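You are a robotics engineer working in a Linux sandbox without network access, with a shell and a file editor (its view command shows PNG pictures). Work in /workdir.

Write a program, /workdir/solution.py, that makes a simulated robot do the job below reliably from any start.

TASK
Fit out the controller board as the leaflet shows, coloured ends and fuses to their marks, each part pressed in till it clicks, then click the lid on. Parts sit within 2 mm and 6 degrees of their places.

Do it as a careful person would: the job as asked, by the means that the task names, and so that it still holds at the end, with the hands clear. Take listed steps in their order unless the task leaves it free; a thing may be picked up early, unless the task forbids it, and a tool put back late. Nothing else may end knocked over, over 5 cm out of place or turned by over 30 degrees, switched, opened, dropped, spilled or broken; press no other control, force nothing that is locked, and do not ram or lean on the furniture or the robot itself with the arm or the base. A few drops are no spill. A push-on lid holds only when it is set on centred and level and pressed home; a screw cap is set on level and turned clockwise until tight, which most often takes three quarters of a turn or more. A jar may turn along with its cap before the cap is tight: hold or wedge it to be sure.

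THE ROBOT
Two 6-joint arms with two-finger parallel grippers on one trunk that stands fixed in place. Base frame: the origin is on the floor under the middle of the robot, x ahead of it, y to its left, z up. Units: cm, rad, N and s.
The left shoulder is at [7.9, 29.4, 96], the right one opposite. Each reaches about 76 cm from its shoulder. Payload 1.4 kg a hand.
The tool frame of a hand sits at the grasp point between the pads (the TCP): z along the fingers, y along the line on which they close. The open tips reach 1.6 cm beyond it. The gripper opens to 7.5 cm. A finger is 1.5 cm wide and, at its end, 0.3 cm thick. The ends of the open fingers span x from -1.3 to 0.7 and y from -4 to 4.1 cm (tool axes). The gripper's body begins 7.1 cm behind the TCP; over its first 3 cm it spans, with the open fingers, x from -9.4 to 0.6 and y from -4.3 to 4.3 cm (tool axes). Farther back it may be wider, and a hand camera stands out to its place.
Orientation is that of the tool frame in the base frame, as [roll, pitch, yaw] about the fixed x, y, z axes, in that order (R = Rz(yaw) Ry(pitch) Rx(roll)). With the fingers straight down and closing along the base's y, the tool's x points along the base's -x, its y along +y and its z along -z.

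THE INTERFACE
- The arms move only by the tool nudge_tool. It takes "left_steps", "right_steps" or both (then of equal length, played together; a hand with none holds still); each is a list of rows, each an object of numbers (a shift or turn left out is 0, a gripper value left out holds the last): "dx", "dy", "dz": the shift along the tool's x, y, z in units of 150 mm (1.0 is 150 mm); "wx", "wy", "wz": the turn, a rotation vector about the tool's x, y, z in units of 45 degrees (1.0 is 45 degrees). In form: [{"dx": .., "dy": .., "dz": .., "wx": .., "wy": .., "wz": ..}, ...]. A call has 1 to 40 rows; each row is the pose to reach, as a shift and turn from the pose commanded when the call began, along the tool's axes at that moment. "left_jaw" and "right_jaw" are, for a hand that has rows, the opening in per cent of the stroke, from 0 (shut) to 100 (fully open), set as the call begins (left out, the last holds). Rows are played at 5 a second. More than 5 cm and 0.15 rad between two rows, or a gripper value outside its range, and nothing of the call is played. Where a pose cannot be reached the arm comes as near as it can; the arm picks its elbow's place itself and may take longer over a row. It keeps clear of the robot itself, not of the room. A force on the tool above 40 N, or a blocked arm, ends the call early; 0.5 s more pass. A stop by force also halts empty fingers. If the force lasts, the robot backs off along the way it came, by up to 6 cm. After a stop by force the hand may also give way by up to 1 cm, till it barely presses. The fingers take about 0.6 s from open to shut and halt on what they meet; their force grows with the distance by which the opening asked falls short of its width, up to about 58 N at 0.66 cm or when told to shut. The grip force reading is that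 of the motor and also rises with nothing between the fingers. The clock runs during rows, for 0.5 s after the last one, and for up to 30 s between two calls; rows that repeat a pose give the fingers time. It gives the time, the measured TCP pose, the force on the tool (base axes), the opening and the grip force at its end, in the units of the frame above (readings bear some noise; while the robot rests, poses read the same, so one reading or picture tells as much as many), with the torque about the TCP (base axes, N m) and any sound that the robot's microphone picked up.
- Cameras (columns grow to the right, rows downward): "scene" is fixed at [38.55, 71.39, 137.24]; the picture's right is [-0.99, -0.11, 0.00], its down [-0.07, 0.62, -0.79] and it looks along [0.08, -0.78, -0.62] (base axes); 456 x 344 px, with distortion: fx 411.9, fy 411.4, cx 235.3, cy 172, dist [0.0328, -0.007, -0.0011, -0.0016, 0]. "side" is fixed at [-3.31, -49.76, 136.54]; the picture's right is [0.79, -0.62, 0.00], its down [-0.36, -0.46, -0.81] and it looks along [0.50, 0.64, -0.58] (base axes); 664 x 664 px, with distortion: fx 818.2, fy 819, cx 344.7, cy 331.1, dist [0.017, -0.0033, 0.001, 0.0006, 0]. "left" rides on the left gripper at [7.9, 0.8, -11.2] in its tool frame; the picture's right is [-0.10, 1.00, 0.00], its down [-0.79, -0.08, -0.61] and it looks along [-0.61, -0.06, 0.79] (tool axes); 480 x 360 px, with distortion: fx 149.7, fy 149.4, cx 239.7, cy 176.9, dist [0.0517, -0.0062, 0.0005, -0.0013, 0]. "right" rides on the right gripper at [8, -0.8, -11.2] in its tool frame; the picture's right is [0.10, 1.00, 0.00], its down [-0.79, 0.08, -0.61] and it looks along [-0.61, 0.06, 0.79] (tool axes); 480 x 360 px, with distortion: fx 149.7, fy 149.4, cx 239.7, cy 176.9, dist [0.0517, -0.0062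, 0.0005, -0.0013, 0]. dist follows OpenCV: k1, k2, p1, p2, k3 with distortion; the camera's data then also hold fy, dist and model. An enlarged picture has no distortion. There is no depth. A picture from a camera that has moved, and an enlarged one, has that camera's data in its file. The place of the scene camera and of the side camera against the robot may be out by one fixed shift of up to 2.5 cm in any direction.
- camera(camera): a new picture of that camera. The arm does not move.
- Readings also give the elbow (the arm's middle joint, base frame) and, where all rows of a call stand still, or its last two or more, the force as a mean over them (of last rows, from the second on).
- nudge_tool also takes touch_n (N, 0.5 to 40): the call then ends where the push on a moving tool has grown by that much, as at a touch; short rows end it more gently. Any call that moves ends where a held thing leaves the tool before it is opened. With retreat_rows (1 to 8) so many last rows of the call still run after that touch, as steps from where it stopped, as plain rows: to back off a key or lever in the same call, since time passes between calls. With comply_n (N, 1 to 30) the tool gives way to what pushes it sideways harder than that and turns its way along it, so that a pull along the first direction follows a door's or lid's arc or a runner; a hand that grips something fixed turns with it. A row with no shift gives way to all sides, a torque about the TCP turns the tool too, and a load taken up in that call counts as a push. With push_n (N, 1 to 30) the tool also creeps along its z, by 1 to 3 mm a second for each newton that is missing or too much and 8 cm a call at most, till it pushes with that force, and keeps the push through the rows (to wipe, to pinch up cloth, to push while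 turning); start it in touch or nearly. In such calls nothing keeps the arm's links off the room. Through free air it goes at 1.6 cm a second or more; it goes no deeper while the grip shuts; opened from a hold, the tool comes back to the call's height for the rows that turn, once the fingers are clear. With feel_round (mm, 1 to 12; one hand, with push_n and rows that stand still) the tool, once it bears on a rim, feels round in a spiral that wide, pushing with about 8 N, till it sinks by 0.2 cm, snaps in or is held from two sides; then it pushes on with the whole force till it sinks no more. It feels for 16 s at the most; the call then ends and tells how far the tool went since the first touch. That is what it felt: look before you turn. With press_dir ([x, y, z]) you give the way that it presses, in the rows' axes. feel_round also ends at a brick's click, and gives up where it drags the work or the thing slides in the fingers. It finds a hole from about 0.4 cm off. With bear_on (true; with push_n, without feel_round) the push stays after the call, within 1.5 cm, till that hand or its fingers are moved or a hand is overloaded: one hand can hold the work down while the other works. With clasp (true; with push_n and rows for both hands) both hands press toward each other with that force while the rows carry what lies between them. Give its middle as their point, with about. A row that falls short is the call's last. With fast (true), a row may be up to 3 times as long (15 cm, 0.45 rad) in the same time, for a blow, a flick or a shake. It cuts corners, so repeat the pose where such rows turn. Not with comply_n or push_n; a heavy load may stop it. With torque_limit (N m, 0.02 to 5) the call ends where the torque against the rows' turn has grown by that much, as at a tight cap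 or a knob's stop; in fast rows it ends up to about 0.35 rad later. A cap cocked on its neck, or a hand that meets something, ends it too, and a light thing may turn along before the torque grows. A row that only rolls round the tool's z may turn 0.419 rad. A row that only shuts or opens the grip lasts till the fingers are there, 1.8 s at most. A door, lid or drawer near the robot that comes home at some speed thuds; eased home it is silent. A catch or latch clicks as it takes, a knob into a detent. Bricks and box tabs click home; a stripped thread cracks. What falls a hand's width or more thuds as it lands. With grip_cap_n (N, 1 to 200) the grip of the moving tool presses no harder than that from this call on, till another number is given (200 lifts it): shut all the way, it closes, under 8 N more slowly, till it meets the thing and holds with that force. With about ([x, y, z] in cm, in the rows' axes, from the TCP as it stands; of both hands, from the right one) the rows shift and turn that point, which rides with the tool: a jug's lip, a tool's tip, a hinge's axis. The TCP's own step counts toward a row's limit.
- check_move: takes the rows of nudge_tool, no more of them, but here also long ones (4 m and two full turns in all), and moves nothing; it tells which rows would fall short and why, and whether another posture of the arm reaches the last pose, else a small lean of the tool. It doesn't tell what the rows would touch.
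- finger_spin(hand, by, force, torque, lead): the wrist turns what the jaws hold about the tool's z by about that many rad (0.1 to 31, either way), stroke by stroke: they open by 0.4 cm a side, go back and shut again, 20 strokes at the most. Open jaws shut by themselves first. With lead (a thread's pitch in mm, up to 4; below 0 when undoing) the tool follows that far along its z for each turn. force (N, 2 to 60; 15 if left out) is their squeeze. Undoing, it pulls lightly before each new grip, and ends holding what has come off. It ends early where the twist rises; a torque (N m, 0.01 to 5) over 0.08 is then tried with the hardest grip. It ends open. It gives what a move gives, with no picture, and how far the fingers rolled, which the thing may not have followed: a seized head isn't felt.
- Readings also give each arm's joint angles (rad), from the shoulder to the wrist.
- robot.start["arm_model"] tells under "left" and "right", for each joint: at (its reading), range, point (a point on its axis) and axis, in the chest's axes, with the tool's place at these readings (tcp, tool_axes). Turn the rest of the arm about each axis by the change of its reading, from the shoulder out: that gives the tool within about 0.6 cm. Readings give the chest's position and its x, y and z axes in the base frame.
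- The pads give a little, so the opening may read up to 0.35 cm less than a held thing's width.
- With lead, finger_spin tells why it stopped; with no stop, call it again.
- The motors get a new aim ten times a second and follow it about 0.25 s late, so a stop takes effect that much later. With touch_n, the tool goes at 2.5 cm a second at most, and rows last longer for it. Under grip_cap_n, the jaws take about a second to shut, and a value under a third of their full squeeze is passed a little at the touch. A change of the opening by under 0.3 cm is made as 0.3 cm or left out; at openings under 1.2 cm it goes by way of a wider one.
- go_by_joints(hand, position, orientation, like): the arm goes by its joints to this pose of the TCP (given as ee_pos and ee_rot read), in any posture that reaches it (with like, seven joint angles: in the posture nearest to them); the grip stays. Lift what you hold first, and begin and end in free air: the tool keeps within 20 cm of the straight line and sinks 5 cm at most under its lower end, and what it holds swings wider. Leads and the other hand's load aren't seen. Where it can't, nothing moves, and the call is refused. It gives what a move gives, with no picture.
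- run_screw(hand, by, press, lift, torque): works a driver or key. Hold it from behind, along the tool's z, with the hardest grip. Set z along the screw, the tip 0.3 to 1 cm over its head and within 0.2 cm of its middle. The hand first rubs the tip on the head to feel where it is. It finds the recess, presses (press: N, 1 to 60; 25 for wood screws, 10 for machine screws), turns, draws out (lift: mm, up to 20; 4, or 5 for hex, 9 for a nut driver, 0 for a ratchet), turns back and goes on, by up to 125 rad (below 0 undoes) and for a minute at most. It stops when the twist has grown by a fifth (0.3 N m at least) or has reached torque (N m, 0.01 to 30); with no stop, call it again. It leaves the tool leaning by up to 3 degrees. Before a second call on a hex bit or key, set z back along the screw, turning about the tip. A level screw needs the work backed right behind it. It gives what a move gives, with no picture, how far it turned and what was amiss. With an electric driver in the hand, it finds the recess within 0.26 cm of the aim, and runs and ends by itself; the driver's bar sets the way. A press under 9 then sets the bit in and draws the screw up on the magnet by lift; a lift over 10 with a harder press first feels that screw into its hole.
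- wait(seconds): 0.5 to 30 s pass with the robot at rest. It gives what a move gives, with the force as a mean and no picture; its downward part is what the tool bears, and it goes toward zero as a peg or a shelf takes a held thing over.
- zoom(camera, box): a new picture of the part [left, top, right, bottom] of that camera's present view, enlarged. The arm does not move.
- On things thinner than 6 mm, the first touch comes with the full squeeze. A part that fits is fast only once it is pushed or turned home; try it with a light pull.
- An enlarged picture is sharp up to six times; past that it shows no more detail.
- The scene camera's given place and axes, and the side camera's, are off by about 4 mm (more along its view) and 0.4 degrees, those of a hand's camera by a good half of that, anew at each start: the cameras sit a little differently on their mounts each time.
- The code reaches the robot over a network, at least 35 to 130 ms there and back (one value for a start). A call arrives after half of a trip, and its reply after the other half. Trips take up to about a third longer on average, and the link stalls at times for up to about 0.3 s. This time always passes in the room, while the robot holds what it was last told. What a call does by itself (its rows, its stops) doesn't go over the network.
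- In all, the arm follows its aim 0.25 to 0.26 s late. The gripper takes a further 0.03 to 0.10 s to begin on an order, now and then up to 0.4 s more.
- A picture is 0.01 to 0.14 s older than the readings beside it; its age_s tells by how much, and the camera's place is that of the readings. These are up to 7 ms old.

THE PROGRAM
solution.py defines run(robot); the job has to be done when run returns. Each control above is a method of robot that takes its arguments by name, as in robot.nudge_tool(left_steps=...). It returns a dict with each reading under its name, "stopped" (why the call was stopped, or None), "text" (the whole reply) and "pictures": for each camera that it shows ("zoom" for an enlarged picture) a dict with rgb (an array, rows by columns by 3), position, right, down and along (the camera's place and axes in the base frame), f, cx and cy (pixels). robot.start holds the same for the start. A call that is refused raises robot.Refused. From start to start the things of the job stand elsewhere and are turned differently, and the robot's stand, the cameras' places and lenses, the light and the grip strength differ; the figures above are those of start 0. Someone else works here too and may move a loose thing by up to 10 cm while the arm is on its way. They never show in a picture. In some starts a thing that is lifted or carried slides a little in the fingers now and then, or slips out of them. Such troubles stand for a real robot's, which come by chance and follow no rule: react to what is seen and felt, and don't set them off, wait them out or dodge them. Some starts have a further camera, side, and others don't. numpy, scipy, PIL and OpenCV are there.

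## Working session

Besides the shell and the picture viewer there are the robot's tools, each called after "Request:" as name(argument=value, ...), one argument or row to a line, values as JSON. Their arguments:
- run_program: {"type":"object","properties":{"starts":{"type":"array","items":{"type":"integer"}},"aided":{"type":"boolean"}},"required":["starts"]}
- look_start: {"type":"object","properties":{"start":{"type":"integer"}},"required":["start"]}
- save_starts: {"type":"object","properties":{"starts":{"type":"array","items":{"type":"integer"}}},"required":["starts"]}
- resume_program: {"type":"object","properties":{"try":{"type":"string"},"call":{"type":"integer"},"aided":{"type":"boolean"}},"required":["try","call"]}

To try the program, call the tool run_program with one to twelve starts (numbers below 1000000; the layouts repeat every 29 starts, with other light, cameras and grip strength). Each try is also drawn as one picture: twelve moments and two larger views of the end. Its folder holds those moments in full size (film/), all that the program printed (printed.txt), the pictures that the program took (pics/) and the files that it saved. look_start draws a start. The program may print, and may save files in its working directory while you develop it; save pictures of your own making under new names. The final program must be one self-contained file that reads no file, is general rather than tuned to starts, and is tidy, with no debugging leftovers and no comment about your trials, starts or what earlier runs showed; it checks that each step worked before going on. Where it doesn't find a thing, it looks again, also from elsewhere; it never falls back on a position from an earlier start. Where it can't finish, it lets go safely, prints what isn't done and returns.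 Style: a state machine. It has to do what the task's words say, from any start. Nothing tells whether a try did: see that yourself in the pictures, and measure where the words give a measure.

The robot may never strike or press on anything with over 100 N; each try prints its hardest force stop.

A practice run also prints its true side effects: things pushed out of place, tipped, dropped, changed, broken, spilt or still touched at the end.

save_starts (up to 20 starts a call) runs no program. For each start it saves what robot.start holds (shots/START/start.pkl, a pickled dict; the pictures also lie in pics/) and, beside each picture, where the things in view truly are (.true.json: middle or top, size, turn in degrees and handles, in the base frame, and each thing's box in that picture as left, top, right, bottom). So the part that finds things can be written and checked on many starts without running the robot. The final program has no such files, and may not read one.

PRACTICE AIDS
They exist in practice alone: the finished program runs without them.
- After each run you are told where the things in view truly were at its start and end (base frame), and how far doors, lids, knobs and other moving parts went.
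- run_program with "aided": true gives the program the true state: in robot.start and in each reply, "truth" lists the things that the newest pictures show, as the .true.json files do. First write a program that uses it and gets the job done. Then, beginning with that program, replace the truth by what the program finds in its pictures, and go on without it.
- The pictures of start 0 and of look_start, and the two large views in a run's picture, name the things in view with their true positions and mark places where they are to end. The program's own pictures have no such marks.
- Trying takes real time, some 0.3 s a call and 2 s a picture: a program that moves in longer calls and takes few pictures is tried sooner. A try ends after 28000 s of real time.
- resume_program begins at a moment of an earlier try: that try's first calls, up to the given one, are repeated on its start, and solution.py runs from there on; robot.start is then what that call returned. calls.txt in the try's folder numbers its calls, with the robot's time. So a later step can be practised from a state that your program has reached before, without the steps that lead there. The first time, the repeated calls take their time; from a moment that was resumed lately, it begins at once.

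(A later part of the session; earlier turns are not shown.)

```bash
cd /workdir && cat src/i_job.py
```

```text
# ----------------------------------------------------------------------------- the job

class GiveUp(Exception):
    """The job cannot be finished."""


class Job:
    """The state machine.  Each state is a method that returns the next one."""

    def __init__(self, robot):
        self.rig = Rig(robot)
        self.scene = Scene(self.rig)
        self.planner = Planner(self.rig, self.scene.board, self.scene.tray)
        self.steps = [[Slot(*entry) for entry in step] for step in LEAFLET]
        self.transfer = self.part = self.arm = self.eye = self.aim = self.hint = self.stalled = None
        self.exits = [self.put_back, self.finish, None]
        self.setbacks = collections.Counter()
        self.clicks = 0

    def run(self):
        state = self.calibrate
        while state:
            try:
                state = state()
            except Interrupted as stop:
                self.stalled, state = stop.args[0], self.recover
            except (GiveUp, self.rig.robot.Refused) as reason:
                print(f"Stopped: {reason}.")
                state = self.exits.pop(0)
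        undone = [slot.kind.name for step in self.steps for slot in step if not slot.part]
        print("Not fitted: " + ", ".join(undone) if undone else "All parts and the lid have clicked in.")

    # ---- moves and looks that the states share

    def setback(self, what, most):
        self.setbacks[what, self.part] += 1
        if self.setbacks[what, self.part] > most:
            raise GiveUp(what)

    def load(self, arm):
        return self.part if arm and self.part and self.part.parent is arm else None

    def travel(self, arm, goal, opening=None):
        """Rise, cross at the least height that clears all things, and come down to goal."""
        load = self.load(arm)
        for height in np.arange(6.0, 14.0, 1.5):
            up, down = (shift(z=max(0.0, self.scene.level + height - apply(T, PINCH)[2])) for T in (arm.pose, goal))
            if not (self.scene.board.parent and self.scene.tray.parent):
                continue
            path = np.array(arm.way(up @ arm.pose, down @ goal, 1.0))
            room = np.min(self.planner.hand_room(path, opening or arm.opening, load))
            if load:
                room = min(room, *(self.planner.gaps(apply(T @ load.local, load.kind.rim), load).min() for T in path))
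            if room > 1.3:
                break
        end = arm.aim(goal)
        arm.glide(up @ arm.command, down @ end, end, hold=4, opening=opening)

    def park(self, arm):
        goal = hand(arm.chain.base + (19, 4 * np.sign(arm.chain.base[1]), 4), 0, 0)
        if norm(arm.pose[:3, 3] - goal[:3, 3]) > 5:
            self.travel(arm, goal)

    def nearest_first(self, point):
        """The arms whose cameras are not covered by the lid, by their distance from a point."""
        arms = [arm for arm in self.rig.arms if self.scene.lid.parent is not arm]
        return sorted(arms, key=lambda arm: norm(point - arm.chain.base))

    def face(self, arm, target, distance, elevation, swing=0.0):
        """Bring a hand's camera to look down at a point, past its fingers."""
        way = target - arm.chain.base
        heading = np.arctan2(way[1], way[0]) + swing
        tool = hand((0, 0, 0), heading, min(75 * DEG - elevation, 32 * DEG))
        eye = target + distance * apply(spin(z=heading), (-np.cos(elevation), 0, np.sin(elevation)))
        goal = shift(*eye - apply(tool, arm.camera.local[:3, 3])) @ tool
        for _ in range(20):
            if arm.slack(goal) < 2:
                inward = arm.chain.base + 30 * way / norm(way) - goal[:3, 3]
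                goal = shift(*inward[:2] / norm(inward[:2])) @ goal
        self.travel(arm, goal, None if self.load(arm) else STROKE)

    def goal(self):
        return self.transfer.ground.pose @ self.transfer.goal @ shift(*self.aim.aside)

    def tool_for(self, height):
        """The tool's pose that holds the part that high over its goal."""
        return self.goal() @ shift(z=height) @ inv(self.part.local)

    def offset(self):
        """The part's pose in the axes of its goal."""
        return inv(self.goal()) @ self.part.pose

    def gaps(self):
        """How far the rim of the part's foot is from its goal at most: sideways and upward."""
        gaps = apply(self.offset(), self.part.kind.rim) - self.part.kind.rim
        return norm(gaps[:, :2], axis=1).max(), gaps[:, 2].max()

    def close_up(self, eye, margin=0.0):
        if self.part.kind is LID:
            return eye.snap(self.part.corners(1.0 + margin))
        return eye.snap(around(apply(self.part.pose, (0, 0, 0.7)), 3.8 + margin))

    def slip_doubt(self, slide, turn_deg, sink=0.0):
        """The covariance of the held part's sliding, turning and sinking between the pads."""
        rates = adjoint(inv(self.part.local) @ shift(*PINCH))
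        spread = doubt(np.minimum(slide, (1, 0.04, 1)), np.minimum(turn_deg, (1, 90, 1)))
        down = np.r_[sink * self.part.pose[2, :3], 0, 0, 0]
        return rates @ spread @ rates.T + np.outer(down, down)

    def track(self, view, only_jump):
        """Follow the held part.  That it has turned in the fingers is believed only if that fits far better."""
        share = self.rig.observe(self.eye, view, self.part, 0.35, self.slip_doubt(0.03, 0.3, 0.2), only_jump).share
        if share < 0.6:
            self.rig.observe(self.eye, view, self.part, max(share + 0.15, 0.5), self.slip_doubt(0.2, 6), True)

    def watch(self):
        """Look at the held part and, unless the lid shades it, at the board; tell whether that is still there."""
        view, steady = self.close_up(self.eye), True
        if self.eye is self.arm:
            self.scene.board.loosen(doubt((0.015, 0.015, 0), (0, 0, 0.05)))
            steady = self.rig.observe(self.eye, view, self.scene.board, 0.35, doubt((0.25, 0.25, 0), (0, 0, 1.5))).found
        else:
            self.part.loosen(doubt(0.05, 0.3))
        self.track(view, self.eye is self.arm)
        return steady

    def overlook(self, arm, point, swing=0.0):
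        self.park(self.rig.other(arm))
        self.face(arm, np.array([*point[:2], self.scene.level]), 37, 57 * DEG, swing)

    def locate(self, thing):
        """Find the board, the tray or the lid: roughly in a wide view, then from over it."""
        for swing, arm in itertools.product((0.0, 0.5, -0.5), self.nearest_first(self.eye.chain.base)):
            ahead = arm.chain.base * (1, 0.4, 1) + (40, 0, 0)
            thing.parent = None
            self.overlook(arm, ahead, swing)
            view = arm.snap(around(arm.pose[:3, 3], 30))
            for match in self.scene.seek_large(arm, view, thing, ahead * (1, 0, 1), 45)[:2]:
                self.eye = self.nearest_first(match.pose[:3, 3])[0]
                self.overlook(self.eye, match.pose[:3, 3], swing)
                self.scene.rest(thing, match.pose, VAGUE)
                if self.scene.confirm_large(self.eye, thing):
                    return
                thing.parent = None
        raise GiveUp("the board, the tray or the lid is not to be seen")

    def holding(self):
        return self.arm.opening > 0.6 * self.transfer.grasp.width

    def pinch(self):
        """Shut the fingers on the part, which they centre and square; tell whether they have it."""
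        arm, part, grasp = self.arm, self.part, self.transfer.grasp
        arm.grip(0, 7)
        if abs(arm.opening - grasp.width) > 0.25:
            return False
        pads = inv(arm.pose @ shift(*PINCH))
        planned = inv(grasp.tool @ shift(*PINCH))
        held = twisted(twist_of(pads @ part.pose @ inv(planned)) * (1, 0, 1, 0, 1, 0)) @ planned
        if part.shape is not part.kind.shape:
            self.scene.holders[part.kind].place(self.scene.table, part.local, RESTING)
            part.shape = part.kind.shape
        part.place(arm, shift(*PINCH) @ held, doubt(0, 0))
        part.loosen(self.slip_doubt(0.06, 1.5))
        return True

    def ease_off(self):
        with contextlib.suppress(Interrupted):
            self.arm.move(self.arm.pose, pace=0.6, hold=2)

    # ---- the states

    def calibrate(self):
        """Let each hand's camera see its own open fingers."""
        for self.eye in self.rig.arms[::-1]:
            for swing in (0.0, 0.5, -0.5):
                self.overlook(self.eye, self.eye.chain.base * (1, 0.4, 1) + (40, 0, 0), swing)
                if self.rig.observe_fingers(self.eye).found:
                    break
            else:
                raise GiveUp(f"the {self.eye.side} camera does not show its fingers")
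        return self.survey

    def survey(self):
        """Find the large things, and let both hands see them so that they agree on where they are."""
        scene = self.scene
        for thing in (scene.board, scene.lid, scene.tray):
            if not thing.parent:
                self.locate(thing)
        self.hint = (2 * scene.tray.middle + scene.board.middle) / 3
        for self.eye in (self.eye, self.rig.other(self.eye)):
            self.overlook(self.eye, self.hint)
            for thing in (scene.tray, scene.board):
                self.rig.observe(self.eye, self.eye.snap(thing.corners(3.0)), thing, 0.5)
        return self.search

    def search(self):
        """Look for the missing parts around the hint, from one place after another."""
        steps = sorted(itertools.product((0, -13, 13), (0, 13, -13), (0,)), key=lambda step: abs(step[0]) + 1.1 * abs(step[1]))
        for swing, arm in itertools.product((0.0, 0.6, -0.6), (self.eye, self.rig.other(self.eye))):
            if self.scene.missing():
                self.overlook(arm, self.hint, swing)
            for step in steps:
                if self.scene.missing():
                    self.scene.spot_parts(arm, self.hint + step)
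        return self.choose

    def choose(self):
        """Plan the next carry within the leaflet's first step that is not yet done."""
        slots = next(filter(None, ([slot for slot in step if not slot.part] for step in self.steps)), None)
        if not slots or self.put_back not in self.exits:
            return self.finish
        kinds = [slot.kind for slot in slots]
        held = self.load(self.arm)
        parts = [part for part in self.scene.parts if part.kind in kinds and part.parent is self.scene.table]
        transfer = self.planner.plan([held] if held else parts, slots) if held or parts else None
        if not transfer:
            self.setback(f"no {kinds[0].name} can be found and brought to its place", 1)
            return self.survey
        self.transfer, self.part, self.arm = transfer, transfer.part, transfer.arm
        self.eye = self.arm
        return self.carry if held else self.approach

    def approach(self):
        """Hover over the part and see that it is still there."""
        arm, part, grasp = self.arm, self.part, self.transfer.grasp
        self.park(self.rig.other(arm))
        self.travel(arm, shift(z=3.8) @ part.pose @ grasp.tool, grasp.width + 1.3)
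        if self.scene.confirm(arm, self.close_up(arm, 0.8), part):
            off = twist_of(inv(arm.pose) @ shift(z=3.8) @ part.pose @ grasp.tool)
            if norm(off[:3]) < 2.5 and norm(off[3:]) < 15 * DEG:
                return self.straddle
            self.setback(f"the hand does not get over the {part.kind.name}", 3)
            return self.choose
        self.setback(f"the {part.kind.name} is not where it was seen", 5)
        return self.forget

    def forget(self):
        self.hint, self.part.parent = self.part.middle, None
        return self.survey if self.part.kind is LID else self.search

    def straddle(self):
        """Bring the open fingers down on both sides of the part."""
        arm, part, grasp = self.arm, self.part, self.transfer.grasp
        for tries, height in enumerate([1.7, 0.5] + [0.0] * 7):
            arm.move(shift(z=height) @ part.pose @ grasp.tool, pace=0.7, hold=2)
            if not self.rig.observe(arm, self.close_up(arm), part, 0.35, RESTING).found:
                break
            off = (apply(arm.pose, PINCH) - apply(part.pose @ grasp.tool, PINCH)) / (0.06 + 0.03 * tries)
            if height == 0 and abs(off[2]) < 1 and abs(off @ arm.pose[:3, 1]) < 1.2 and norm(off) < 2:
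                return self.take
        self.setback(f"the fingers do not get around the {part.kind.name}", 3)
        arm.rise(3.5)
        return self.forget

    def take(self):
        """Grip and lift the part, and see how it lies in the fingers."""
        arm, part = self.arm, self.part
        if not self.pinch():
            self.setback(f"the {part.kind.name} cannot be gripped", 4)
            arm.grip(self.transfer.grasp.width + 1.3)
            arm.rise(3.5)
            return self.forget
        arm.rise(1.5)
        if not self.holding():
            return self.lose
        self.track(self.close_up(arm), False)
        return self.carry

    def carry(self):
        """Bring the part over its goal.  The lid blinds its hand, so the other one watches it."""
        arm = self.eye = self.arm
        self.clicks, self.aim = self.rig.clicks, Aim(self.part.kind)
        self.park(self.rig.other(arm))
        if self.part.kind is LID and self.transfer.slot:
            self.travel(arm, self.tool_for(9.0))
            self.eye = self.rig.other(arm)
            self.face(self.eye, self.scene.board.middle, 42, 33 * DEG)
        else:
            self.travel(arm, self.tool_for(3.3))
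        if not self.holding():
            return self.lose
        return self.sight if self.transfer.slot else self.set_down

    def sight(self):
        """See that the board is still there, and just where."""
        board, covered = self.scene.board, self.part.kind is LID
        board.loosen(doubt((0.3, 0.3, 0), (0, 0, 1)))
        view = self.eye.snap(board.corners(1.0) if covered else around(apply(board.pose, self.transfer.goal[:3, 3] / 2), 9))
        trouble = "the board does not show under the hand"
        located = self.setbacks[trouble, self.part]
        if self.rig.observe(self.eye, view, board, 0.33 if located else 0.52, doubt((1.0, 1.0, 0), (0, 0, 3))).found:
            return self.align
        self.setback(trouble, 4)
        self.transfer.shun(2.0)
        self.locate(board)
        return self.put_back if located and self.part.kind.stands else self.choose

    def align(self):
        """Line the part up just over the mouth of its socket."""
        kind = self.part.kind
        hover = 1.7 * kind.play
        for height in ([3.5, 1.4] if kind is LID else [0.9]) + [hover] * 5:
            self.arm.move(self.tool_for(kind.depth + height), pace=0.7, hold=2)
            if not self.holding():
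                return self.lose
            if not self.watch():
                self.aim.misses += 1
                return self.retry
            astray, left = self.gaps()
            if astray < 0.9 * kind.play and left < kind.depth + 1.8 * hover:
                break
        return self.press

    def press(self):
        """Set the part in and push it, a little harder each time, till it clicks."""
        arm, kind = self.arm, self.part.kind
        arm.move(self.tool_for(kind.depth - 0.2), pace=0.3, hold=2)
        self.watch()
        tried = []
        for force in (4, 8, 12, 16, 19, 22, 25, 28, 31):
            astray, left = self.gaps()
            tried.append(self.offset()[:2, 3] + self.aim.aside)
            perched = left > min(kind.depth - 0.13, 3 * kind.play) + 0.03 * self.aim.misses
            amiss = (perched and force > 12) or (left < -1.3 * kind.play and force > 22)
            if amiss or arm.adrift or astray > (1.8 if perched else 2.7) * kind.play:
                self.aim.miss(apply(inv(self.goal()), self.eye.camera.pose[:3, 3]), tried, left)
                return self.retry
            with contextlib.suppress(Interrupted):
                arm.bear(self.tool_for(min(self.offset()[2, 3], kind.depth) - 0.1), self.part.pose[:3, 3], force)
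            self.watch()
            if self.rig.clicks > self.clicks and self.gaps()[1] < kind.depth:
                self.transfer.slot.part = self.part
                return self.release
        self.aim.misses += 1
        return self.regrip if self.gaps()[1] < kind.depth / 2 and self.aim.misses % 3 else self.retry

    def regrip(self):
        """The part stands in its socket but is not home: hold it higher, where the fingertips are free."""
        arm, part, board, grasp = self.arm, self.part, self.scene.board, self.transfer.grasp
        self.ease_off()
        part.place(board, inv(board.pose) @ part.pose, doubt(0.1, 1.5))
        arm.grip(arm.opening + 0.7)
        for _ in range(2):
            arm.move(shift(z=0.1) @ part.pose @ grasp.tool, pace=0.5, hold=3)
            self.rig.observe(self.eye, self.close_up(self.eye), part, 0.35)
        if self.pinch():
            return self.press
        raise GiveUp(f"the {part.kind.name} stands in its socket and cannot be gripped")

    def retry(self):
        """Draw the part out again; now and then take a new hold of it."""
        self.arm.rise(9.0 if self.part.kind is LID else 3.0)
        self.setback(f"the {self.part.kind.name} does not click in", 13)
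        self.transfer.shun(0.5)
        return self.put_back if self.aim.misses >= 4 and self.part.kind.stands else self.sight

    def put_back(self):
        """Plan to stand a held part on the tray."""
        for slot in (self.transfer.slot, None) if self.load(self.arm) else ():
            transfer = self.planner.detour(self.part, slot)
            if transfer:
                self.transfer = transfer
                return self.carry
        return self.choose

    def set_down(self):
        """Stand the part on the tray, unless another has come to stand there."""
        loose = [part for part in self.scene.parts[:-1] if part.parent is self.scene.table]
        view = self.close_up(self.arm)
        self.track(view, True)
        if not self.scene.vacant(self.arm, view, self.part.shape, self.goal()) and loose:
            self.setback("the tray has no free place", 3)
            for part in loose:
                part.parent = None
            self.hint = self.scene.tray.middle
            return self.search
        self.arm.move(self.tool_for(0.7), pace=0.7, hold=3)
        self.arm.touch_down([0.45] + [0.15] * 8)
        return self.release

    def release(self):
        """Ease off, open the fingers a little and draw them straight up."""
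        arm, part = self.arm, self.part
        if self.transfer.slot:
            self.ease_off()
            part.place(self.scene.board, self.transfer.goal, doubt(0.1, 1.5))
        else:
            self.scene.rest(part, part.pose, RESTING)
        arm.grip(arm.opening + 0.9)
        arm.rise(3.5, hold=2)
        return self.inspect

    def inspect(self):
        """See that the part has stayed where it was left, if need be from farther off."""
        for distance in (0, 22):
            if distance:
                self.face(self.eye, self.part.middle, distance, 55 * DEG)
            view = self.close_up(self.eye)
            if self.transfer.slot and self.eye is self.arm:
                self.rig.observe(self.eye, view, self.scene.board, 0.35)
            if self.rig.observe(self.eye, view, self.part, 0.35).found:
                return self.choose
        return self.lose

    def lose(self):
        if self.transfer.slot:
            self.transfer.slot.part = None
        self.setback(f"the {self.part.kind.name} keeps slipping away", 3)
        return self.forget

    def recover(self):
        """Back off from whatever cut a move short."""
        self.setback("the arm keeps being stopped", 4)
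        self.rig.take(self.rig.robot.wait(seconds=1.0))
        self.stalled.chain.beware(self.stalled.command)
        if self.stalled is self.arm and not self.load(self.arm):
            self.arm.grip(max(self.arm.opening, self.transfer.grasp.width + 1.0))
        self.stalled.rise(3.0)
        if self.load(self.arm) and not self.holding():
            return self.lose
        return self.choose if self.transfer else self.calibrate

    def finish(self):
        """Let go of a part that is still held where it rests on something, and take both hands away."""
        if self.load(self.arm):
            self.arm.touch_down([0.4] * 40)
            self.part.parent = None
            self.arm.grip(self.arm.opening + 0.9)
        for arm in self.rig.arms:
            self.park(arm)


def run(robot):
    Job(robot).run()
```

```bash
cd /workdir && cat src/a_geom.py src/b_shapes0.py src/b_shapes1.py
```

```text
"""Fit out the controller board: drivers, fuses, terminal blocks, relay, radio, then the lid.

Lengths are in cm and angles in rad.  A pose is a 4 x 4 matrix; a twist is a shift
followed by a rotation vector.
"""
import collections
import contextlib
import itertools

import cv2
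import numpy as np
from scipy.spatial.transform import Rotation

DEG = np.pi / 180
inv = np.linalg.inv
norm = np.linalg.norm


# ----------------------------------------------------------------------------- geometry

def rotation(vector):
    return cv2.Rodrigues(np.array(vector, float))[0]


def rotation_vector(matrix):
    return Rotation.from_matrix(matrix[:3, :3]).as_rotvec()


def pose(turn=None, place=(0, 0, 0)):
    T = np.eye(4)
    if turn is not None:
        T[:3, :3] = turn
    T[:3, 3] = place
    return T


def shift(x=0.0, y=0.0, z=0.0):
    return pose(None, (x, y, z))


def spin(x=0.0, y=0.0, z=0.0):
    return pose(rotation((x, y, z)))


def twisted(twist):
    return pose(rotation(twist[3:]), twist[:3])


def twist_of(T):
    return np.r_[T[:3, 3], rotation_vector(T)]


def adjoint(T):
    """Takes a twist in the axes of pose T to the axes that T is given in."""
    A = np.zeros((6, 6))
    A[:3, :3] = A[3:, 3:] = T[:3, :3]
    A[:3, 3:] = np.cross(T[:3, 3], T[:3, :3].T).T
    return A


def apply(T, points):
    return np.asarray(points, float) @ T[:3, :3].T + T[:3, 3]


def yaw_of(T):
    return np.arctan2(T[1, 0] - T[0, 1], T[0, 0] + T[1, 1])


def tilt_of(T):
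    return np.arccos(np.clip(T[2, 2], -1, 1))


def wrap(angle):
    return (angle + np.pi) % (2 * np.pi) - np.pi


def flat_pose(x, y, z, yaw):
    return pose(rotation((0, 0, yaw)), (x, y, z))


def between(A, B, part):
    """The pose that part of the straight way from A to B."""
    turn = rotation(part * rotation_vector(B[:3, :3] @ A[:3, :3].T))
    return pose(turn @ A[:3, :3], A[:3, 3] + part * (B[:3, 3] - A[:3, 3]))


def around(point, radius):
    return point + radius * np.r_[np.eye(3), -np.eye(3)]


def doubt(place, turn_deg):
    """Covariance of a twist from its standard deviations."""
    return np.diag(np.r_[np.broadcast_to(place, 3), np.broadcast_to(turn_deg, 3) * DEG] ** 2.0)


def weights(place, turn_deg):
    return inv(doubt(place, turn_deg))


# ----------------------------------------------------------------------------- shapes

PAINTS = {
    "unknown": (128, 128, 128), "black": (30, 28, 27), "finger": (36, 33, 30), "grey": (85, 83, 82),
    "white": (205, 195, 180), "metal": (140, 130, 120), "red": (160, 35, 35), "blue": (40, 80, 160),
    "fins": (22, 32, 105), "yellow": (185, 150, 45), "gold": (170, 140, 65), "pins": (115, 65, 35),
    "laminate": (35, 68, 38), "green": (45, 115, 58), "purple": (52, 38, 70), "pink": (178, 125, 126),
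    "lid": (38, 76, 140), "wood": (172, 139, 94), "slate": (48, 45, 42),
}
PAINT_NAMES = list(PAINTS)
UNKNOWN = PAINT_NAMES.index("unknown")
DARK = [PAINT_NAMES.index(name) for name in ("black", "finger")]
NEUTRAL = DARK + [PAINT_NAMES.index(name) for name in ("grey", "slate", "white", "metal")]

CORNER_SIGNS = np.array(list(itertools.product((-1, 1), repeat=3)))
FACE_CORNERS = np.array([np.flatnonzero(CORNER_SIGNS[:, axis] == sign) for axis in range(3) for sign in (-1, 1)])
EDGE_CORNERS = np.array([(a, b) for a in range(8) for b in range(a) if bin(a ^ b).count("1") == 1])
EDGE_FACES = np.array([[f for f in range(6) if set(edge) <= set(FACE_CORNERS[f])] for edge in EDGE_CORNERS])


def block(paint, x, y, width, depth, foot, top, edges="outline", bevel=0.0):
    """An upright box.  edges tells which of them are followed: "all", "outline" or "none"."""
    size = np.array([width, depth, top - foot])
    return paint, (x, y, (foot + top) / 2) + CORNER_SIGNS * size / 2, edges, bevel


def mark(paint, x, y, width, depth, level):
    """A printed rectangle."""
    return block(paint, x, y, width, depth, level - 0.05, level + 0.002)


def walls(paint, x, y, width, depth, thick, foot, top, edges="outline"):
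    return ([block(paint, x + s * (width - thick) / 2, y, thick, depth, foot, top, edges) for s in (-1, 1)]
            + [block(paint, x, y + s * (depth - thick) / 2, width - 2 * thick, thick, foot, top, edges) for s in (-1, 1)])


def coping(paint, width, depth, thick, ridge, foot, top):
    """The top of four walls around that room, sloping outward from a ridge."""
    solids = []
    for axis, sign in itertools.product((0, 1), (-1, 1)):
        corners = [(*np.roll((sign, end), axis) * (np.array([width, depth]) / 2 + outer * wide), level)
                   for outer in (0, 1) for end in (-1, 1) for wide, level in ((thick, foot), (ridge, top))]
        solids.append((paint, corners, "outline", 0.0))
    return solids


class Shape:
    """A rigid thing made of six-sided solids.  Its edges are sampled at a spacing (px),
    and only where the stripes on both sides are wider than finest (px)."""

    def __init__(self, solids, spacing=5.0, finest=2.4):
        self.spacing, self.finest = spacing, finest
        self.paints = np.array([PAINT_NAMES.index(s[0]) for s in solids])
        self.corners = np.array([s[1] for s in solids], float)
        self.tracked = np.array([[s[2] != "none"] for s in solids])
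        self.creased = np.array([s[2] == "all" for s in solids])
        self.bevels = np.array([s[3] for s in solids])
        faces = self.corners[:, FACE_CORNERS]
        normals = np.cross(faces[:, :, 3] - faces[:, :, 0], faces[:, :, 2] - faces[:, :, 1])
        outward = faces.mean(2) - self.corners.mean(1)[:, None]
        self.normals = normals * (np.sign((normals * outward).sum(-1)) / norm(normals, axis=-1))[..., None]
        self.offsets = (self.normals * faces.mean(2)).sum(-1)
        self.low, self.high = self.corners.min((0, 1)), self.corners.max((0, 1))

    def edge_points(self, solid, edge, part, eye=None):
        """Points along edges; given an eye, drawn in to where it sees the outline of a bevel."""
        ends = self.corners[solid[:, None], EDGE_CORNERS[edge]]
        points = ends[:, 0] + part[:, None] * (ends[:, 1] - ends[:, 0])
        if eye is None:
            return points
        normals = self.normals[solid[:, None], EDGE_FACES[edge]]
        squarest = abs((normals * (points - eye)[:, None]).sum(-1)).argmax(1)
        return points - self.bevels[solid, None] * normals[np.arange(len(solid)), squarest]


# Every thing's origin is under its middle.  Its front (red end, screws, gold end) is -y.
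CARD = 0.9
TRAY_FLOOR = 0.4
DRIVER_SOCKETS = [(3.2 * i, 3.8) for i in range(-2, 3)]
FUSE_SOCKETS = {"red": (-6.4, -0.2), "blue": (-2.8, -0.2)}
TERMINAL_SOCKETS = [(-6.4, -4.0), (-2.8, -4.0)]
RELAY_SOCKET = (1.4, -2.2)
RADIO_SOCKET = (6.0, -2.0)


def board_shape():
    solids = [block("slate", 0, 0, 19.75, 13.75, 0, 0.65, "none"), mark("grey", 0, 0, 19.75, 13.75, 0.7),
              *walls("slate", 0, 0, 18.92, 12.92, 0.4, 0.7, 1.265), *coping("grey", 18.12, 12.12, 0.4, 0.22, 1.265, 1.59),
              *walls("slate", 0, 0, 18.13, 12.13, 0.01, CARD, 1.59), block("laminate", 0, 0, 18.7, 12.7, 0.1, CARD, "none")]
    for x, y in DRIVER_SOCKETS:
        solids += [mark("red", x, 2.0, 2.2, 0.81, CARD), block("metal", x, y, 0.55, 0.55, CARD, 1.5, "none"),
                   block("metal", x, 5.55, 1.19, 0.5, CARD, 1.48, "none"), block("white", x, 5.55, 1.2, 0.51, 1.48, 1.49)]
        solids += [block("black", x + s * 0.635, y, 0.43, 2.27, CARD, 1.68) for s in (-1, 1)]
    for paint, (x, y) in FUSE_SOCKETS.items():
        solids += [mark(paint, x, -0.39, 3.01, 2.19, CARD), block("black", x, y, 2.14, 0.77, CARD, 1.7)]
    for x, y in TERMINAL_SOCKETS:
        solids += walls("green", x, y, 2.33, 1.15, 0.12, 0.8, 1.88)
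    x, y = RADIO_SOCKET
    solids += [mark("yellow", x, -4.8, 2.6, 0.81, CARD), block("black", x, y, 1.2, 1.2, CARD, 1.02),
               block("black", *RELAY_SOCKET, 1.61, 1.93, CARD, 1.68)]
    solids += [block("black", x + s * 1.14, y, 0.43, 3.32, CARD, 1.66) for s in (-1, 1)]
    return Shape(solids, 7)


def pin_rows(half_gap, count):
    solids = []
    for x in (-half_gap, half_gap):
        solids.append(block("black", x, 0, 0.23, count * 0.254 + 0.015, 0.6, 0.86))
        solids += [block("pins", x, (i - (count - 1) / 2) * 0.254, 0.064, 0.064, 0, 0.6, "none") for i in range(count)]
    return solids


def driver_shape():
    solids = [block("black", 0, 0, 1.51, 2.05, 0.86, 1.02), block("red", 0, -0.762, 1.08, 0.48, 1.02, 1.39),
              block("fins", 0, 0.3, 1.07, 1.39, 1.02, 1.3)]
    solids += [block("fins", 0.24 * i, 0.3, 0.113, 1.395, 1.02, 2.4) for i in range(-2, 3)]
    return Shape(solids + pin_rows(0.635, 8), 4)


def fuse_solids(paint):
    return [block(paint, 0, 0, 1.9, 0.515, 1.77, 1.9), block(paint, 0, 0, 1.83, 0.385, 0.72, 1.77),
            *(block("metal", x, 0, 0.52, 0.08, 0, 0.72, "none") for x in (-0.47, 0.47))]


def holder_solids():
    return [block("black", 0, y, 2.375, 0.38, -0.06, 0.69) for y in (-0.32, 0.32)]


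def terminal_shape():
    solids = [block("green", 0, -0.11, 2.065, 1.385, 0.82, 2.025, bevel=0.065), block("green", 0, 0, 1.885, 0.7, 0, 0.82, bevel=0.02),
              block("green", 0, -0.28, 0.28, 0.56, 0, 0.82)]
    return Shape(solids + [mark("black", (i - 1.5) * 0.505, 0.087, 0.35, 0.434, 2.025) for i in range(4)], 4)


def relay_shape():
    blades = [block("metal", x, y, 0.08, 0.5, 0, 0.6, "none") for x in (-0.6, 0.6) for y in (-0.5, 0.5)]
    return Shape([block("yellow", 0, 0, 1.8, 2.3, 0.6, 2.8, bevel=0.1), *blades], 4)


def radio_shape():
    solids = [block("purple", 0, -0.1, 2.585, 3.975, 0.83, 1.01), mark("gold", 0, -1.555, 2.23, 0.92, 1.01),
              block("metal", 0, 0.4, 1.735, 2.34, 1.01, 1.8, "all")]
    return Shape(solids + pin_rows(1.143, 12), 4)


def lid_shape():
    vents = [mark("black", s * (4.5 + 0.8 * i), 0, 0.266, 8.02, 4.34) for s in (-1, 1) for i in range(6)]
    return Shape([block("lid", 0, 0, 19.74, 13.78, 0, 4.25, "all", 0.03),
                  block("black", 0, 0, 5.0, 5.0, 4.25, 6.33, bevel=0.15), *vents], 7, 4.5)


def tray_shape():
    return Shape([block("pink", 0, 0, 32.5, 26.0, 0, TRAY_FLOOR), *walls("pink", 0, 0, 32.5, 26.0, 0.4, TRAY_FLOOR, 1.1)], 8)


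def finger_shape(opening):
    """Both fingers in the tool's axes, from their sections: z, rear x, front x, inner and outer y."""
    sections = [(1.48, -0.28, 0.45, 0.0, 0.36), (1.08, -0.8, 0.68, 0.0, 0.385), (-1.32, -2.47, 0.8, 0.0, 0.75),
                (-2.6, -3.98, 0.94, 0.16, 1.16), (-7.1, -9.0, 1.3, 0.3, 2.8)]
    solids = [block("finger", -4.4, 0, 10.0, 8.6, -10.1, -7.1, "none")]
    for sign in (-1, 1):
        for near, far in zip(sections, sections[1:]):
            corners = [(cut[1 + i], sign * (opening / 2 + cut[3 + j]), cut[0])
                       for i in (0, 1) for j in (0, 1) for cut in (far, near)]
            solids.append(("finger", corners, "outline" if far[0] > -3 else "none", 0.0))
    return Shape(solids, 5)
```

```bash
cd /workdir && cat src/c_vision.py src/c_wseek.py src/e_belief.py
```

```text
# ----------------------------------------------------------------------------- vision

def tone(rgb):
    """Two hue coordinates that shade hardly changes, and the brightness, all logarithmic."""
    c = np.log(np.asarray(rgb, np.float32) + 14)
    r, g, b = c[..., 0], c[..., 1], c[..., 2]
    return np.stack([(r - g) * 0.707, (2 * b - r - g) * 0.408, c.max(-1)], -1)


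PAINT_TONES = tone([PAINTS[name] for name in PAINT_NAMES])
MATT = np.isin(PAINT_NAMES, ("pink", "wood"))


def likeness(seen, paint):
    """How well tones suit a paint (index), 0 to 1, allowing for glare and shade."""
    want = PAINT_TONES[paint]
    hue = want[..., :2]
    strength = (hue ** 2).sum(-1)
    gain = np.clip((seen[..., :2] * hue).sum(-1) / (strength + 1e-4), np.where(MATT[paint], 0.9, 0.6), 1.7)
    off = ((seen[..., :2] - gain[..., None] * hue) ** 2).sum(-1) / (np.where(MATT[paint], 0.05, 0.13) ** 2 + 0.02 * strength)
    light = seen[..., 2] - want[..., 2]
    off = off + ((light - np.clip(light, -0.9, 0.55)) / 0.3) ** 2
    return np.exp(-0.5 * off)


class View:
    """An undistorted picture.  Its pose is the best belief of where the camera stood."""

    def __init__(self, picture, camera_pose):
        self.rgb, self.pose = picture["rgb"].astype(np.float32), camera_pose
        self.f, self.centre = picture["f"], np.array([picture["cx"], picture["cy"]])
        self.size = np.array(self.rgb.shape[1::-1])

    def project(self, points):
        """Pixels of points given in the camera's axes."""
        return points[..., :2] / np.maximum(points[..., 2:], 0.05) * self.f + self.centre

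    def sample(self, pixels):
        flat = pixels.reshape(len(pixels), -1, 2).astype(np.float32)
        out = cv2.remap(self.rgb, flat, None, cv2.INTER_LINEAR, borderMode=cv2.BORDER_REPLICATE)
        return out.reshape(*pixels.shape[:-1], 3)

    def inside(self, pixels, margin=0):
        return ((pixels >= margin) & (pixels <= self.size - 1 - margin)).all(-1)


def picture_pose(picture):
    u, _, vt = np.linalg.svd(np.c_[picture["right"], picture["down"], picture["along"]])
    return pose(u @ vt, picture["position"])


def cast(view, bodies, pixels):
    """What the pixels see of bodies, (shape, pose in the camera's axes): body, face and paint."""
    rays = np.c_[(pixels - view.centre) / view.f, np.ones(len(pixels))]
    nearest = np.zeros(len(pixels))
    body, face = np.full((2, len(pixels)), -1)
    paint = np.full(len(pixels), UNKNOWN)
    u, v = pixels.T
    for number, (shape, T) in enumerate(bodies):
        corners = apply(T, shape.corners)
        outline = view.project(corners)
        low, high = outline.min(1), outline.max(1)
        normals = shape.normals @ T[:3, :3].T
        offsets = shape.offsets + normals @ T[:3, 3]
        shown = (high > pixels.min(0)).all(1) & (low < pixels.max(0)).all(1)
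        shown &= (corners[..., 2].max(1) > 0) & (offsets < 0).any(1)
        for s in np.flatnonzero(shown):
            at = np.flatnonzero((u >= low[s, 0]) & (u <= high[s, 0]) & (v >= low[s, 1]) & (v <= high[s, 1]))
            if not len(at):
                continue
            closeness = rays[at] @ (normals[s] / (offsets[s, :, None] + 1e-12)).T
            front = np.flatnonzero(offsets[s] < 0)
            enter = closeness[:, front].min(1)
            hit = (enter >= closeness[:, offsets[s] >= 0].max(1, initial=0)) & (enter > nearest[at])
            at, side = at[hit], front[closeness[hit][:, front].argmin(1)]
            nearest[at], body[at], face[at], paint[at] = enter[hit], number, 6 * s + side, shape.paints[s]
    return body, face, paint


class Edges:
    """Points on those edges of a shape that a view should show."""

    def __init__(self, view, shape, T, others=(), spacing=5.0):
        corners = apply(T, shape.corners)
        facing = shape.offsets + (shape.normals @ T[:3, :3].T) @ T[:3, 3] < 0
        ends = corners[:, EDGE_CORNERS]
        pixels = view.project(ends)
        length = norm(pixels[:, :, 1] - pixels[:, :, 0], axis=-1)
        usable = facing[:, EDGE_FACES].any(-1) & shape.tracked & (ends[..., 2].min(-1) > 1) & (length > 5)
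        solid, edge = np.nonzero(usable)
        counts = np.clip(length[usable] / spacing, 1, 40).astype(int)
        part = np.concatenate([(np.arange(n) + 0.7) / (n + 0.4) for n in counts] + [[]])
        solid, edge = np.repeat(solid, counts), np.repeat(edge, counts)
        along = (pixels[solid, edge, 1] - pixels[solid, edge, 0]) / length[solid, edge, None]
        across = along[:, ::-1] * (1, -1)
        points = shape.edge_points(solid, edge, part)
        at = view.project(apply(T, points))
        keep = np.flatnonzero(view.inside(at, 4))
        paint = np.zeros((0, 2, 3), int)
        if len(keep):
            sides = np.outer((-1, 1), np.linspace(0.4, shape.finest, 3))
            probes = at[keep, None, None] + across[keep, None, None] * sides[..., None]
            body, face, paint = (a.reshape(-1, 2, 3) for a in cast(view, [(shape, T), *others], probes.reshape(-1, 2)))
            look = paint * 6 + face % 6
            own = ((body[..., 0] == 0) & (face[..., 0] // 6 == solid[keep, None])).any(1)
            good = own & (paint == paint[..., :1]).all((1, 2))
            crease = (look == look[..., :1]).all((1, 2)) & (look[:, 0, 0] != look[:, 1, 0])
            good &= (paint[:, 0, 0] != paint[:, 1, 0]) | (crease & shape.creased[solid[keep]])
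            good &= ~np.isin(paint, DARK).all((1, 2))
            keep, paint = keep[good], paint[good]
        self.solid, self.edge, self.part = solid[keep], edge[keep], part[keep]
        self.points = shape.edge_points(self.solid, self.edge, self.part, inv(T)[:3, 3])
        self.at, self.along, self.across = view.project(apply(T, self.points)), along[keep], across[keep]
        self.paints = paint[..., 0]

    def search(self, view, reach):
        """Colour steps within reach (px) across each point: their offsets and how well they suit."""
        steps = np.arange(-reach - 4, reach + 5)
        grid = (self.at[:, None, None] + self.across[:, None, None] * steps[:, None, None]
                + self.along[:, None, None] * np.array([-1.5, -0.5, 0.5, 1.5])[:, None])
        strip = view.sample(grid).mean(2)
        strip = (strip[:, :-2] + 2 * strip[:, 1:-1] + strip[:, 2:]) / 4
        slope = norm(strip[:, 3:-1] - strip[:, 1:-3], axis=-1)
        before, here, after = slope[:, :-2], slope[:, 1:-1], slope[:, 2:]
        peak = (here > before) & (here >= after)
        offsets = steps[4:-4] + np.where(peak, 0.5 * (before - after) / (before - 2 * here + after - 1e-6), 0)
        one, two = tone(strip[:, 1:-5]), tone(strip[:, 5:-1])
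        first, second = self.paints[:, :1], self.paints[:, 1:]
        suits = (np.where(first == UNKNOWN, 1 - 0.9 * likeness(one, second), likeness(one, first))
                 * np.where(second == UNKNOWN, 1 - 0.9 * likeness(two, first), likeness(two, second)))
        change = (two - one) * (1, 1, 0.6)
        contrast = norm(change, axis=-1) + 1e-6
        wanted = (PAINT_TONES[second] - PAINT_TONES[first]) * (1, 1, 0.6)
        sense = (change * wanted).sum(-1) / (contrast * (norm(wanted, axis=-1) + 1e-6))
        known = (first != second) & (first != UNKNOWN) & (second != UNKNOWN)
        suits = np.where(known, np.clip(sense, 0, 1) ** 2 * (0.15 + 0.85 * np.sqrt(suits)), 0.7 * suits)
        return offsets, peak * suits * contrast ** 2 / (contrast ** 2 + 0.15 ** 2) * here ** 2 / (here ** 2 + 6.0 ** 2)

    def offsets_at(self, view, T):
        """How far across its edge each point has moved at pose T, and the rates of that per twist."""
        seen = apply(T, self.points)
        moved = ((view.project(seen) - self.at) * self.across).sum(1)
        rate = np.c_[self.across, -(self.across * seen[:, :2]).sum(1) / seen[:, 2]] * view.f / seen[:, 2:]
        rate = rate @ T[:3, :3]
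        return moved, np.c_[rate, np.cross(self.points, rate)]


class Fit:
    """A shape's pose in a camera's axes, its information matrix, and the share of edges found."""

    def __init__(self, T, information=np.zeros((6, 6)), share=0.0, count=0):
        self.T, self.information, self.share, self.count = T, information, share, count
        self.pull, self.found = np.zeros(6), False


def slide(view, shape, T, others, reach, spacing):
    """Move a shape across the picture, by up to reach (px), to where most of its edges show."""
    edges = Edges(view, shape, T, others, spacing)
    if len(edges.at) < 8:
        return T
    blur = 1.0 + reach / 25
    span = int(reach * 1.42) + 2
    merit = cv2.GaussianBlur(edges.search(view, span)[1].astype(np.float32), (0, 1), blur)
    line = np.arange(-reach, reach + 0.1, blur)
    moves = np.stack(np.meshgrid(line, line), -1).reshape(-1, 2)
    total = np.take_along_axis(merit, np.rint(edges.across @ moves.T).astype(int) + span, 1).sum(0)
    best = moves[np.argmax(total * (1 - 0.1 * (moves ** 2).sum(1) / reach ** 2))]
    depth = np.median(apply(T, edges.points)[:, 2])
    return shift(*(best * depth / view.f)) @ T


def fit(view, shape, guess, prior, others=(), reach=0.0, bands=(7.0, 3.0, 1.2), start=None):
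    """Fit a shape to a view from a guess that has the information matrix prior.

    It is first sought within reach (cm); its edges are then drawn to the picture's within
    ever narrower bands (px).  others are bodies that hide it or lie behind it.
    """
    T = guess if start is None else start
    if reach:
        T = slide(view, shape, T, others, min(reach * view.f / norm(T[:3, 3]), 110), 1.5 * shape.spacing)
    for band in bands:
        edges = Edges(view, shape, T, others, shape.spacing)
        if len(edges.at) < 8:
            return Fit(guess)
        offsets, merit = edges.search(view, int(2.5 * band) + 1)
        for width in band * np.array([1, 1, 0.8, 0.65, 0.5, 0.5]):
            moved, rates = edges.offsets_at(view, T)
            gaps = offsets - moved[:, None]
            pull = merit * np.exp(-0.5 * (gaps / width) ** 2)
            total = pull.sum(1)
            gap = (pull * gaps).sum(1) / (total + 1e-9)
            trust = total / (total + 0.15) / (width ** 2 + 0.5)
            information = rates.T @ (rates * trust[:, None])
            step = np.linalg.solve(information + prior, rates.T @ (trust * gap) - prior @ twist_of(inv(guess) @ T))
            T = T @ twisted(step)
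    found = (merit * (abs(gaps) < 1.3)).max(1) > 0.12
    return Fit(T, information, found.mean(), found.sum())


def measure(view, shape, guess, spread, others, least):
    """Fit a shape from a guess with that spread.  It is found if the least share of its edges shows;
    its information then allows for the errors of the shape, which tell most along the line of sight."""
    prior = inv(spread + doubt(0.03, 0.1))
    reach = 0.25 + 2.5 * np.sqrt(np.linalg.eigvalsh(spread[:3, :3])[-1])
    best = fit(view, shape, guess, prior, others, reach, (7, 4, 2, 1.2))
    if best.share < 0.75:
        rivals = [fit(view, shape, guess, prior, others, 0, bands) for bands in ((10, 6, 3, 2, 1.2), (3, 2, 1.2))]
        best = max(best, *rivals, key=lambda f: f.count * f.share)
    best.found = best.share >= least and best.count >= 14
    ray = best.T[:3, :3].T @ best.T[:3, 3]
    blur = 0.6 * norm(ray) / (view.f * min(2 * np.sqrt(np.prod((shape.high - shape.low)[:2])), 6.0))
    floor = doubt(0.008, 0.1)
    floor[:3, :3] += np.outer(ray, ray) * blur ** 2
    temper = inv(np.eye(6) + best.information @ floor)
    best.pull = temper @ (best.information + prior) @ twist_of(inv(guess) @ best.T)
    best.information = temper @ best.information
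    return best


class Patch(View):
    """A square of the table from a view, redrawn as if that camera had looked straight down.

    It tells how much better each paint explains a pixel than the table and the known bodies do.
    """

    def __init__(self, view, middle, half, cell, bodies=()):
        self.pose, self.cell = pose(np.diag([1.0, -1.0, -1.0]), view.pose[:3, 3]), cell
        below = apply(inv(self.pose), middle)
        count = int(2 * half / cell)
        self.f, self.centre = below[2] / cell, (count - 1) / 2 - below[:2] / cell
        source = view.project(apply(inv(view.pose), self.ground(pixel_grid(2 * count) / 2 - 0.25)))
        self.rgb = cv2.resize(view.sample(source), (count, count), interpolation=cv2.INTER_AREA)
        self.tones = tone(self.rgb)
        expected = cast(view, bodies, source[::2, ::2].reshape(-1, 2))[2].reshape(count, count)
        brush = np.ones((int(1.0 / cell) | 1,) * 2)
        near = {paint: cv2.dilate(np.uint8(expected == paint), brush) for paint in set(expected.flat) - {UNKNOWN}}
        self.shown = view.inside(source[::2, ::2]) & (near.get(PAINT_NAMES.index("finger"), 0) == 0)
        self.usual = np.max([likeness(self.tones, PAINT_NAMES.index("wood")),
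                             *(where * likeness(self.tones, paint) for paint, where in near.items())], 0)
        self.gains = {}

    def ground(self, pixels):
        flat = (pixels - self.centre) * self.cell
        return apply(self.pose, np.concatenate([flat, np.full_like(flat[..., :1], self.f * self.cell)], -1))

    def gain(self, paint):
        if paint not in self.gains:
            odds = (0.1 + likeness(self.tones, paint)) / (0.1 + self.usual)
            self.gains[paint] = np.float32(self.shown * np.log(odds) / np.log(11))
        return self.gains[paint]

    def hints(self, shape, most):
        """Pixels around which a shape's colours gather."""
        paints = set(shape.paints[shape.tracked[:, 0]]) - set(NEUTRAL)
        radius = np.sqrt(np.prod((shape.high - shape.low)[:2])) / self.cell / 2
        heat = cv2.GaussianBlur(np.max([self.gain(paint) for paint in paints], 0).clip(0), (0, 0), 0.6 * radius)
        peaks = (heat == cv2.dilate(heat, np.ones((int(2 * radius) | 1,) * 2))) & (heat > 0.2)
        return np.argwhere(peaks)[np.argsort(-heat[peaks])[:most], ::-1]

    def match(self, shape, rest, pixel):
        """Slide a shape, lying as rest, around a pixel: the area (cm2) and share that it explains, and where."""
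        middle = apply(rest, (shape.low + shape.high) / 2)
        eye = self.pose[:3, 3]
        ray = self.ground(pixel) - eye
        T = shift(*(eye + ray * (middle[2] - eye[2]) / ray[2] - middle)[:2]) @ rest
        outline = self.project(apply(inv(self.pose) @ T, shape.corners)).reshape(-1, 2)
        count = int(np.ptp(outline, axis=0).max()) + 2
        slack = count // 4 + 1
        corner = np.floor(outline.min(0))
        paints = cast(self, [(shape, inv(self.pose) @ T)], corner + pixel_grid(count).reshape(-1, 2))[2].reshape(count, count)
        total = np.zeros((2 * slack + 1,) * 2)
        for paint in set(paints.flat) - {UNKNOWN}:
            window = cv2.getRectSubPix(self.gain(paint), (count + 2 * slack,) * 2, tuple(corner + (count - 1) / 2))
            total += cv2.matchTemplate(window, np.float32(paints == paint), cv2.TM_CCORR)
        down, right = np.subtract(np.unravel_index(total.argmax(), total.shape), slack) * self.cell
        return Match(total.max() * self.cell ** 2, total.max() / max((paints != UNKNOWN).sum(), 1), shift(right, -down) @ T)

    def seek(self, shape, rests, step, most):
        """The best match at each hint, over the ways to lie and over turns by step, best first."""
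        found = []
        for pixel in self.hints(shape, most):
            best = max((self.match(shape, spin(z=yaw) @ rest, pixel)
                        for rest in rests for yaw in np.arange(0, 2 * np.pi, step)), key=lambda m: m.area)
            for fine in (step / 3, step / 9):
                pixel = self.project(apply(inv(self.pose) @ best.pose, (shape.low + shape.high) / 2))
                best = max((self.match(shape, spin(z=yaw) @ best.pose, pixel) for yaw in (-fine, 0, fine)), key=lambda m: m.area)
            found.append(best)
        return sorted(found, key=lambda m: -m.area)


Match = collections.namedtuple("Match", "area share pose")


def pixel_grid(count):
    return np.stack(np.meshgrid(np.arange(count), np.arange(count)), -1).astype(float)


# ----------------------------------------------------------------------------- belief

class Belief:
    """One Kalman filter over the arms' calibration and the poses of all things."""

    def __init__(self):
        self.covariance = np.zeros((0, 0))
        self.blocks = []

    def add(self, covariance, correct):
        """A new block of unknowns; correct is called with each change of their estimate."""
        span = slice(len(self.covariance), len(self.covariance) + len(covariance))
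        self.covariance = np.pad(self.covariance, (0, len(covariance)))
        self.covariance[span, span] = covariance
        self.blocks.append((span, correct))
        return span

    def fade(self, span, keep, added):
        """Keep only that share of what is known of each unknown, and add new doubt."""
        keep = np.broadcast_to(keep, len(added))
        self.covariance[span] *= keep[:, None]
        self.covariance[:, span] *= keep
        self.covariance[span, span] += added

    def rates(self, span, rates=np.eye(6)):
        full = np.zeros((len(rates), len(self.covariance)))
        full[:, span] = rates
        return full

    def spread(self, rates):
        return rates @ self.covariance @ rates.T

    def update(self, predict, information, pull):
        """Take in a measured pose, given as its information matrix and that times its surprise.

        predict gives that pose as it is believed to be, and its rates.
        """
        guess, done = predict()[0], np.zeros(len(self.covariance))
        for _ in range(3):
            T, rates = predict()
            cross = self.covariance @ rates.T
            gain = cross @ inv(np.eye(6) + information @ rates @ cross)
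            step = gain @ (pull + information @ (rates @ done - twist_of(inv(guess) @ T))) - done
            done += step
            for span, correct in self.blocks:
                correct(step[span])
        self.covariance -= gain @ information @ cross.T
        self.covariance = (self.covariance + self.covariance.T) / 2


def evidence(spread, information, pull):
    """The log likelihood of a measurement, up to a constant, of a pose that has that spread."""
    blend = np.eye(len(pull)) + information @ spread
    return 0.5 * (pull @ spread @ np.linalg.solve(blend, pull) - np.linalg.slogdet(blend)[1])


class Frame:
    """An uncertain pose, in the room or relative to a parent such as a hand."""

    def __init__(self, belief, local, covariance, parent=None):
        self.belief, self.local, self.parent = belief, local, parent
        self.span = belief.add(covariance, self.correct)

    def correct(self, step):
        self.local = self.local @ twisted(step)

    @property
    def pose(self):
        return self.local if self.parent is None else self.parent.pose @ self.local

    def rates(self):
        """The twist of this frame per unknown of the belief."""
        own = self.belief.rates(self.span)
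        return own if self.parent is None else own + adjoint(inv(self.local)) @ self.parent.rates()

    def seen_from(self, other):
        T = inv(other.pose) @ self.pose
        return T, self.rates() - adjoint(inv(T)) @ other.rates()

    def place(self, parent, local, covariance):
        self.parent, self.local = parent, local
        self.belief.fade(self.span, 0.0, covariance)

    def loosen(self, covariance):
        self.belief.fade(self.span, 1.0, covariance)


class Thing(Frame):
    """A frame with a shape.  It has no parent while its whereabouts are unknown."""

    def __init__(self, belief, shape, kind=None):
        super().__init__(belief, np.eye(4), doubt(1, 1))
        self.shape, self.kind = shape, kind

    @property
    def middle(self):
        return apply(self.pose, (self.shape.low + self.shape.high) / 2)

    def corners(self, margin=0.0):
        size = self.shape.high - self.shape.low
        return apply(self.pose, self.shape.low + size / 2 + CORNER_SIGNS * (size / 2 + margin))
```

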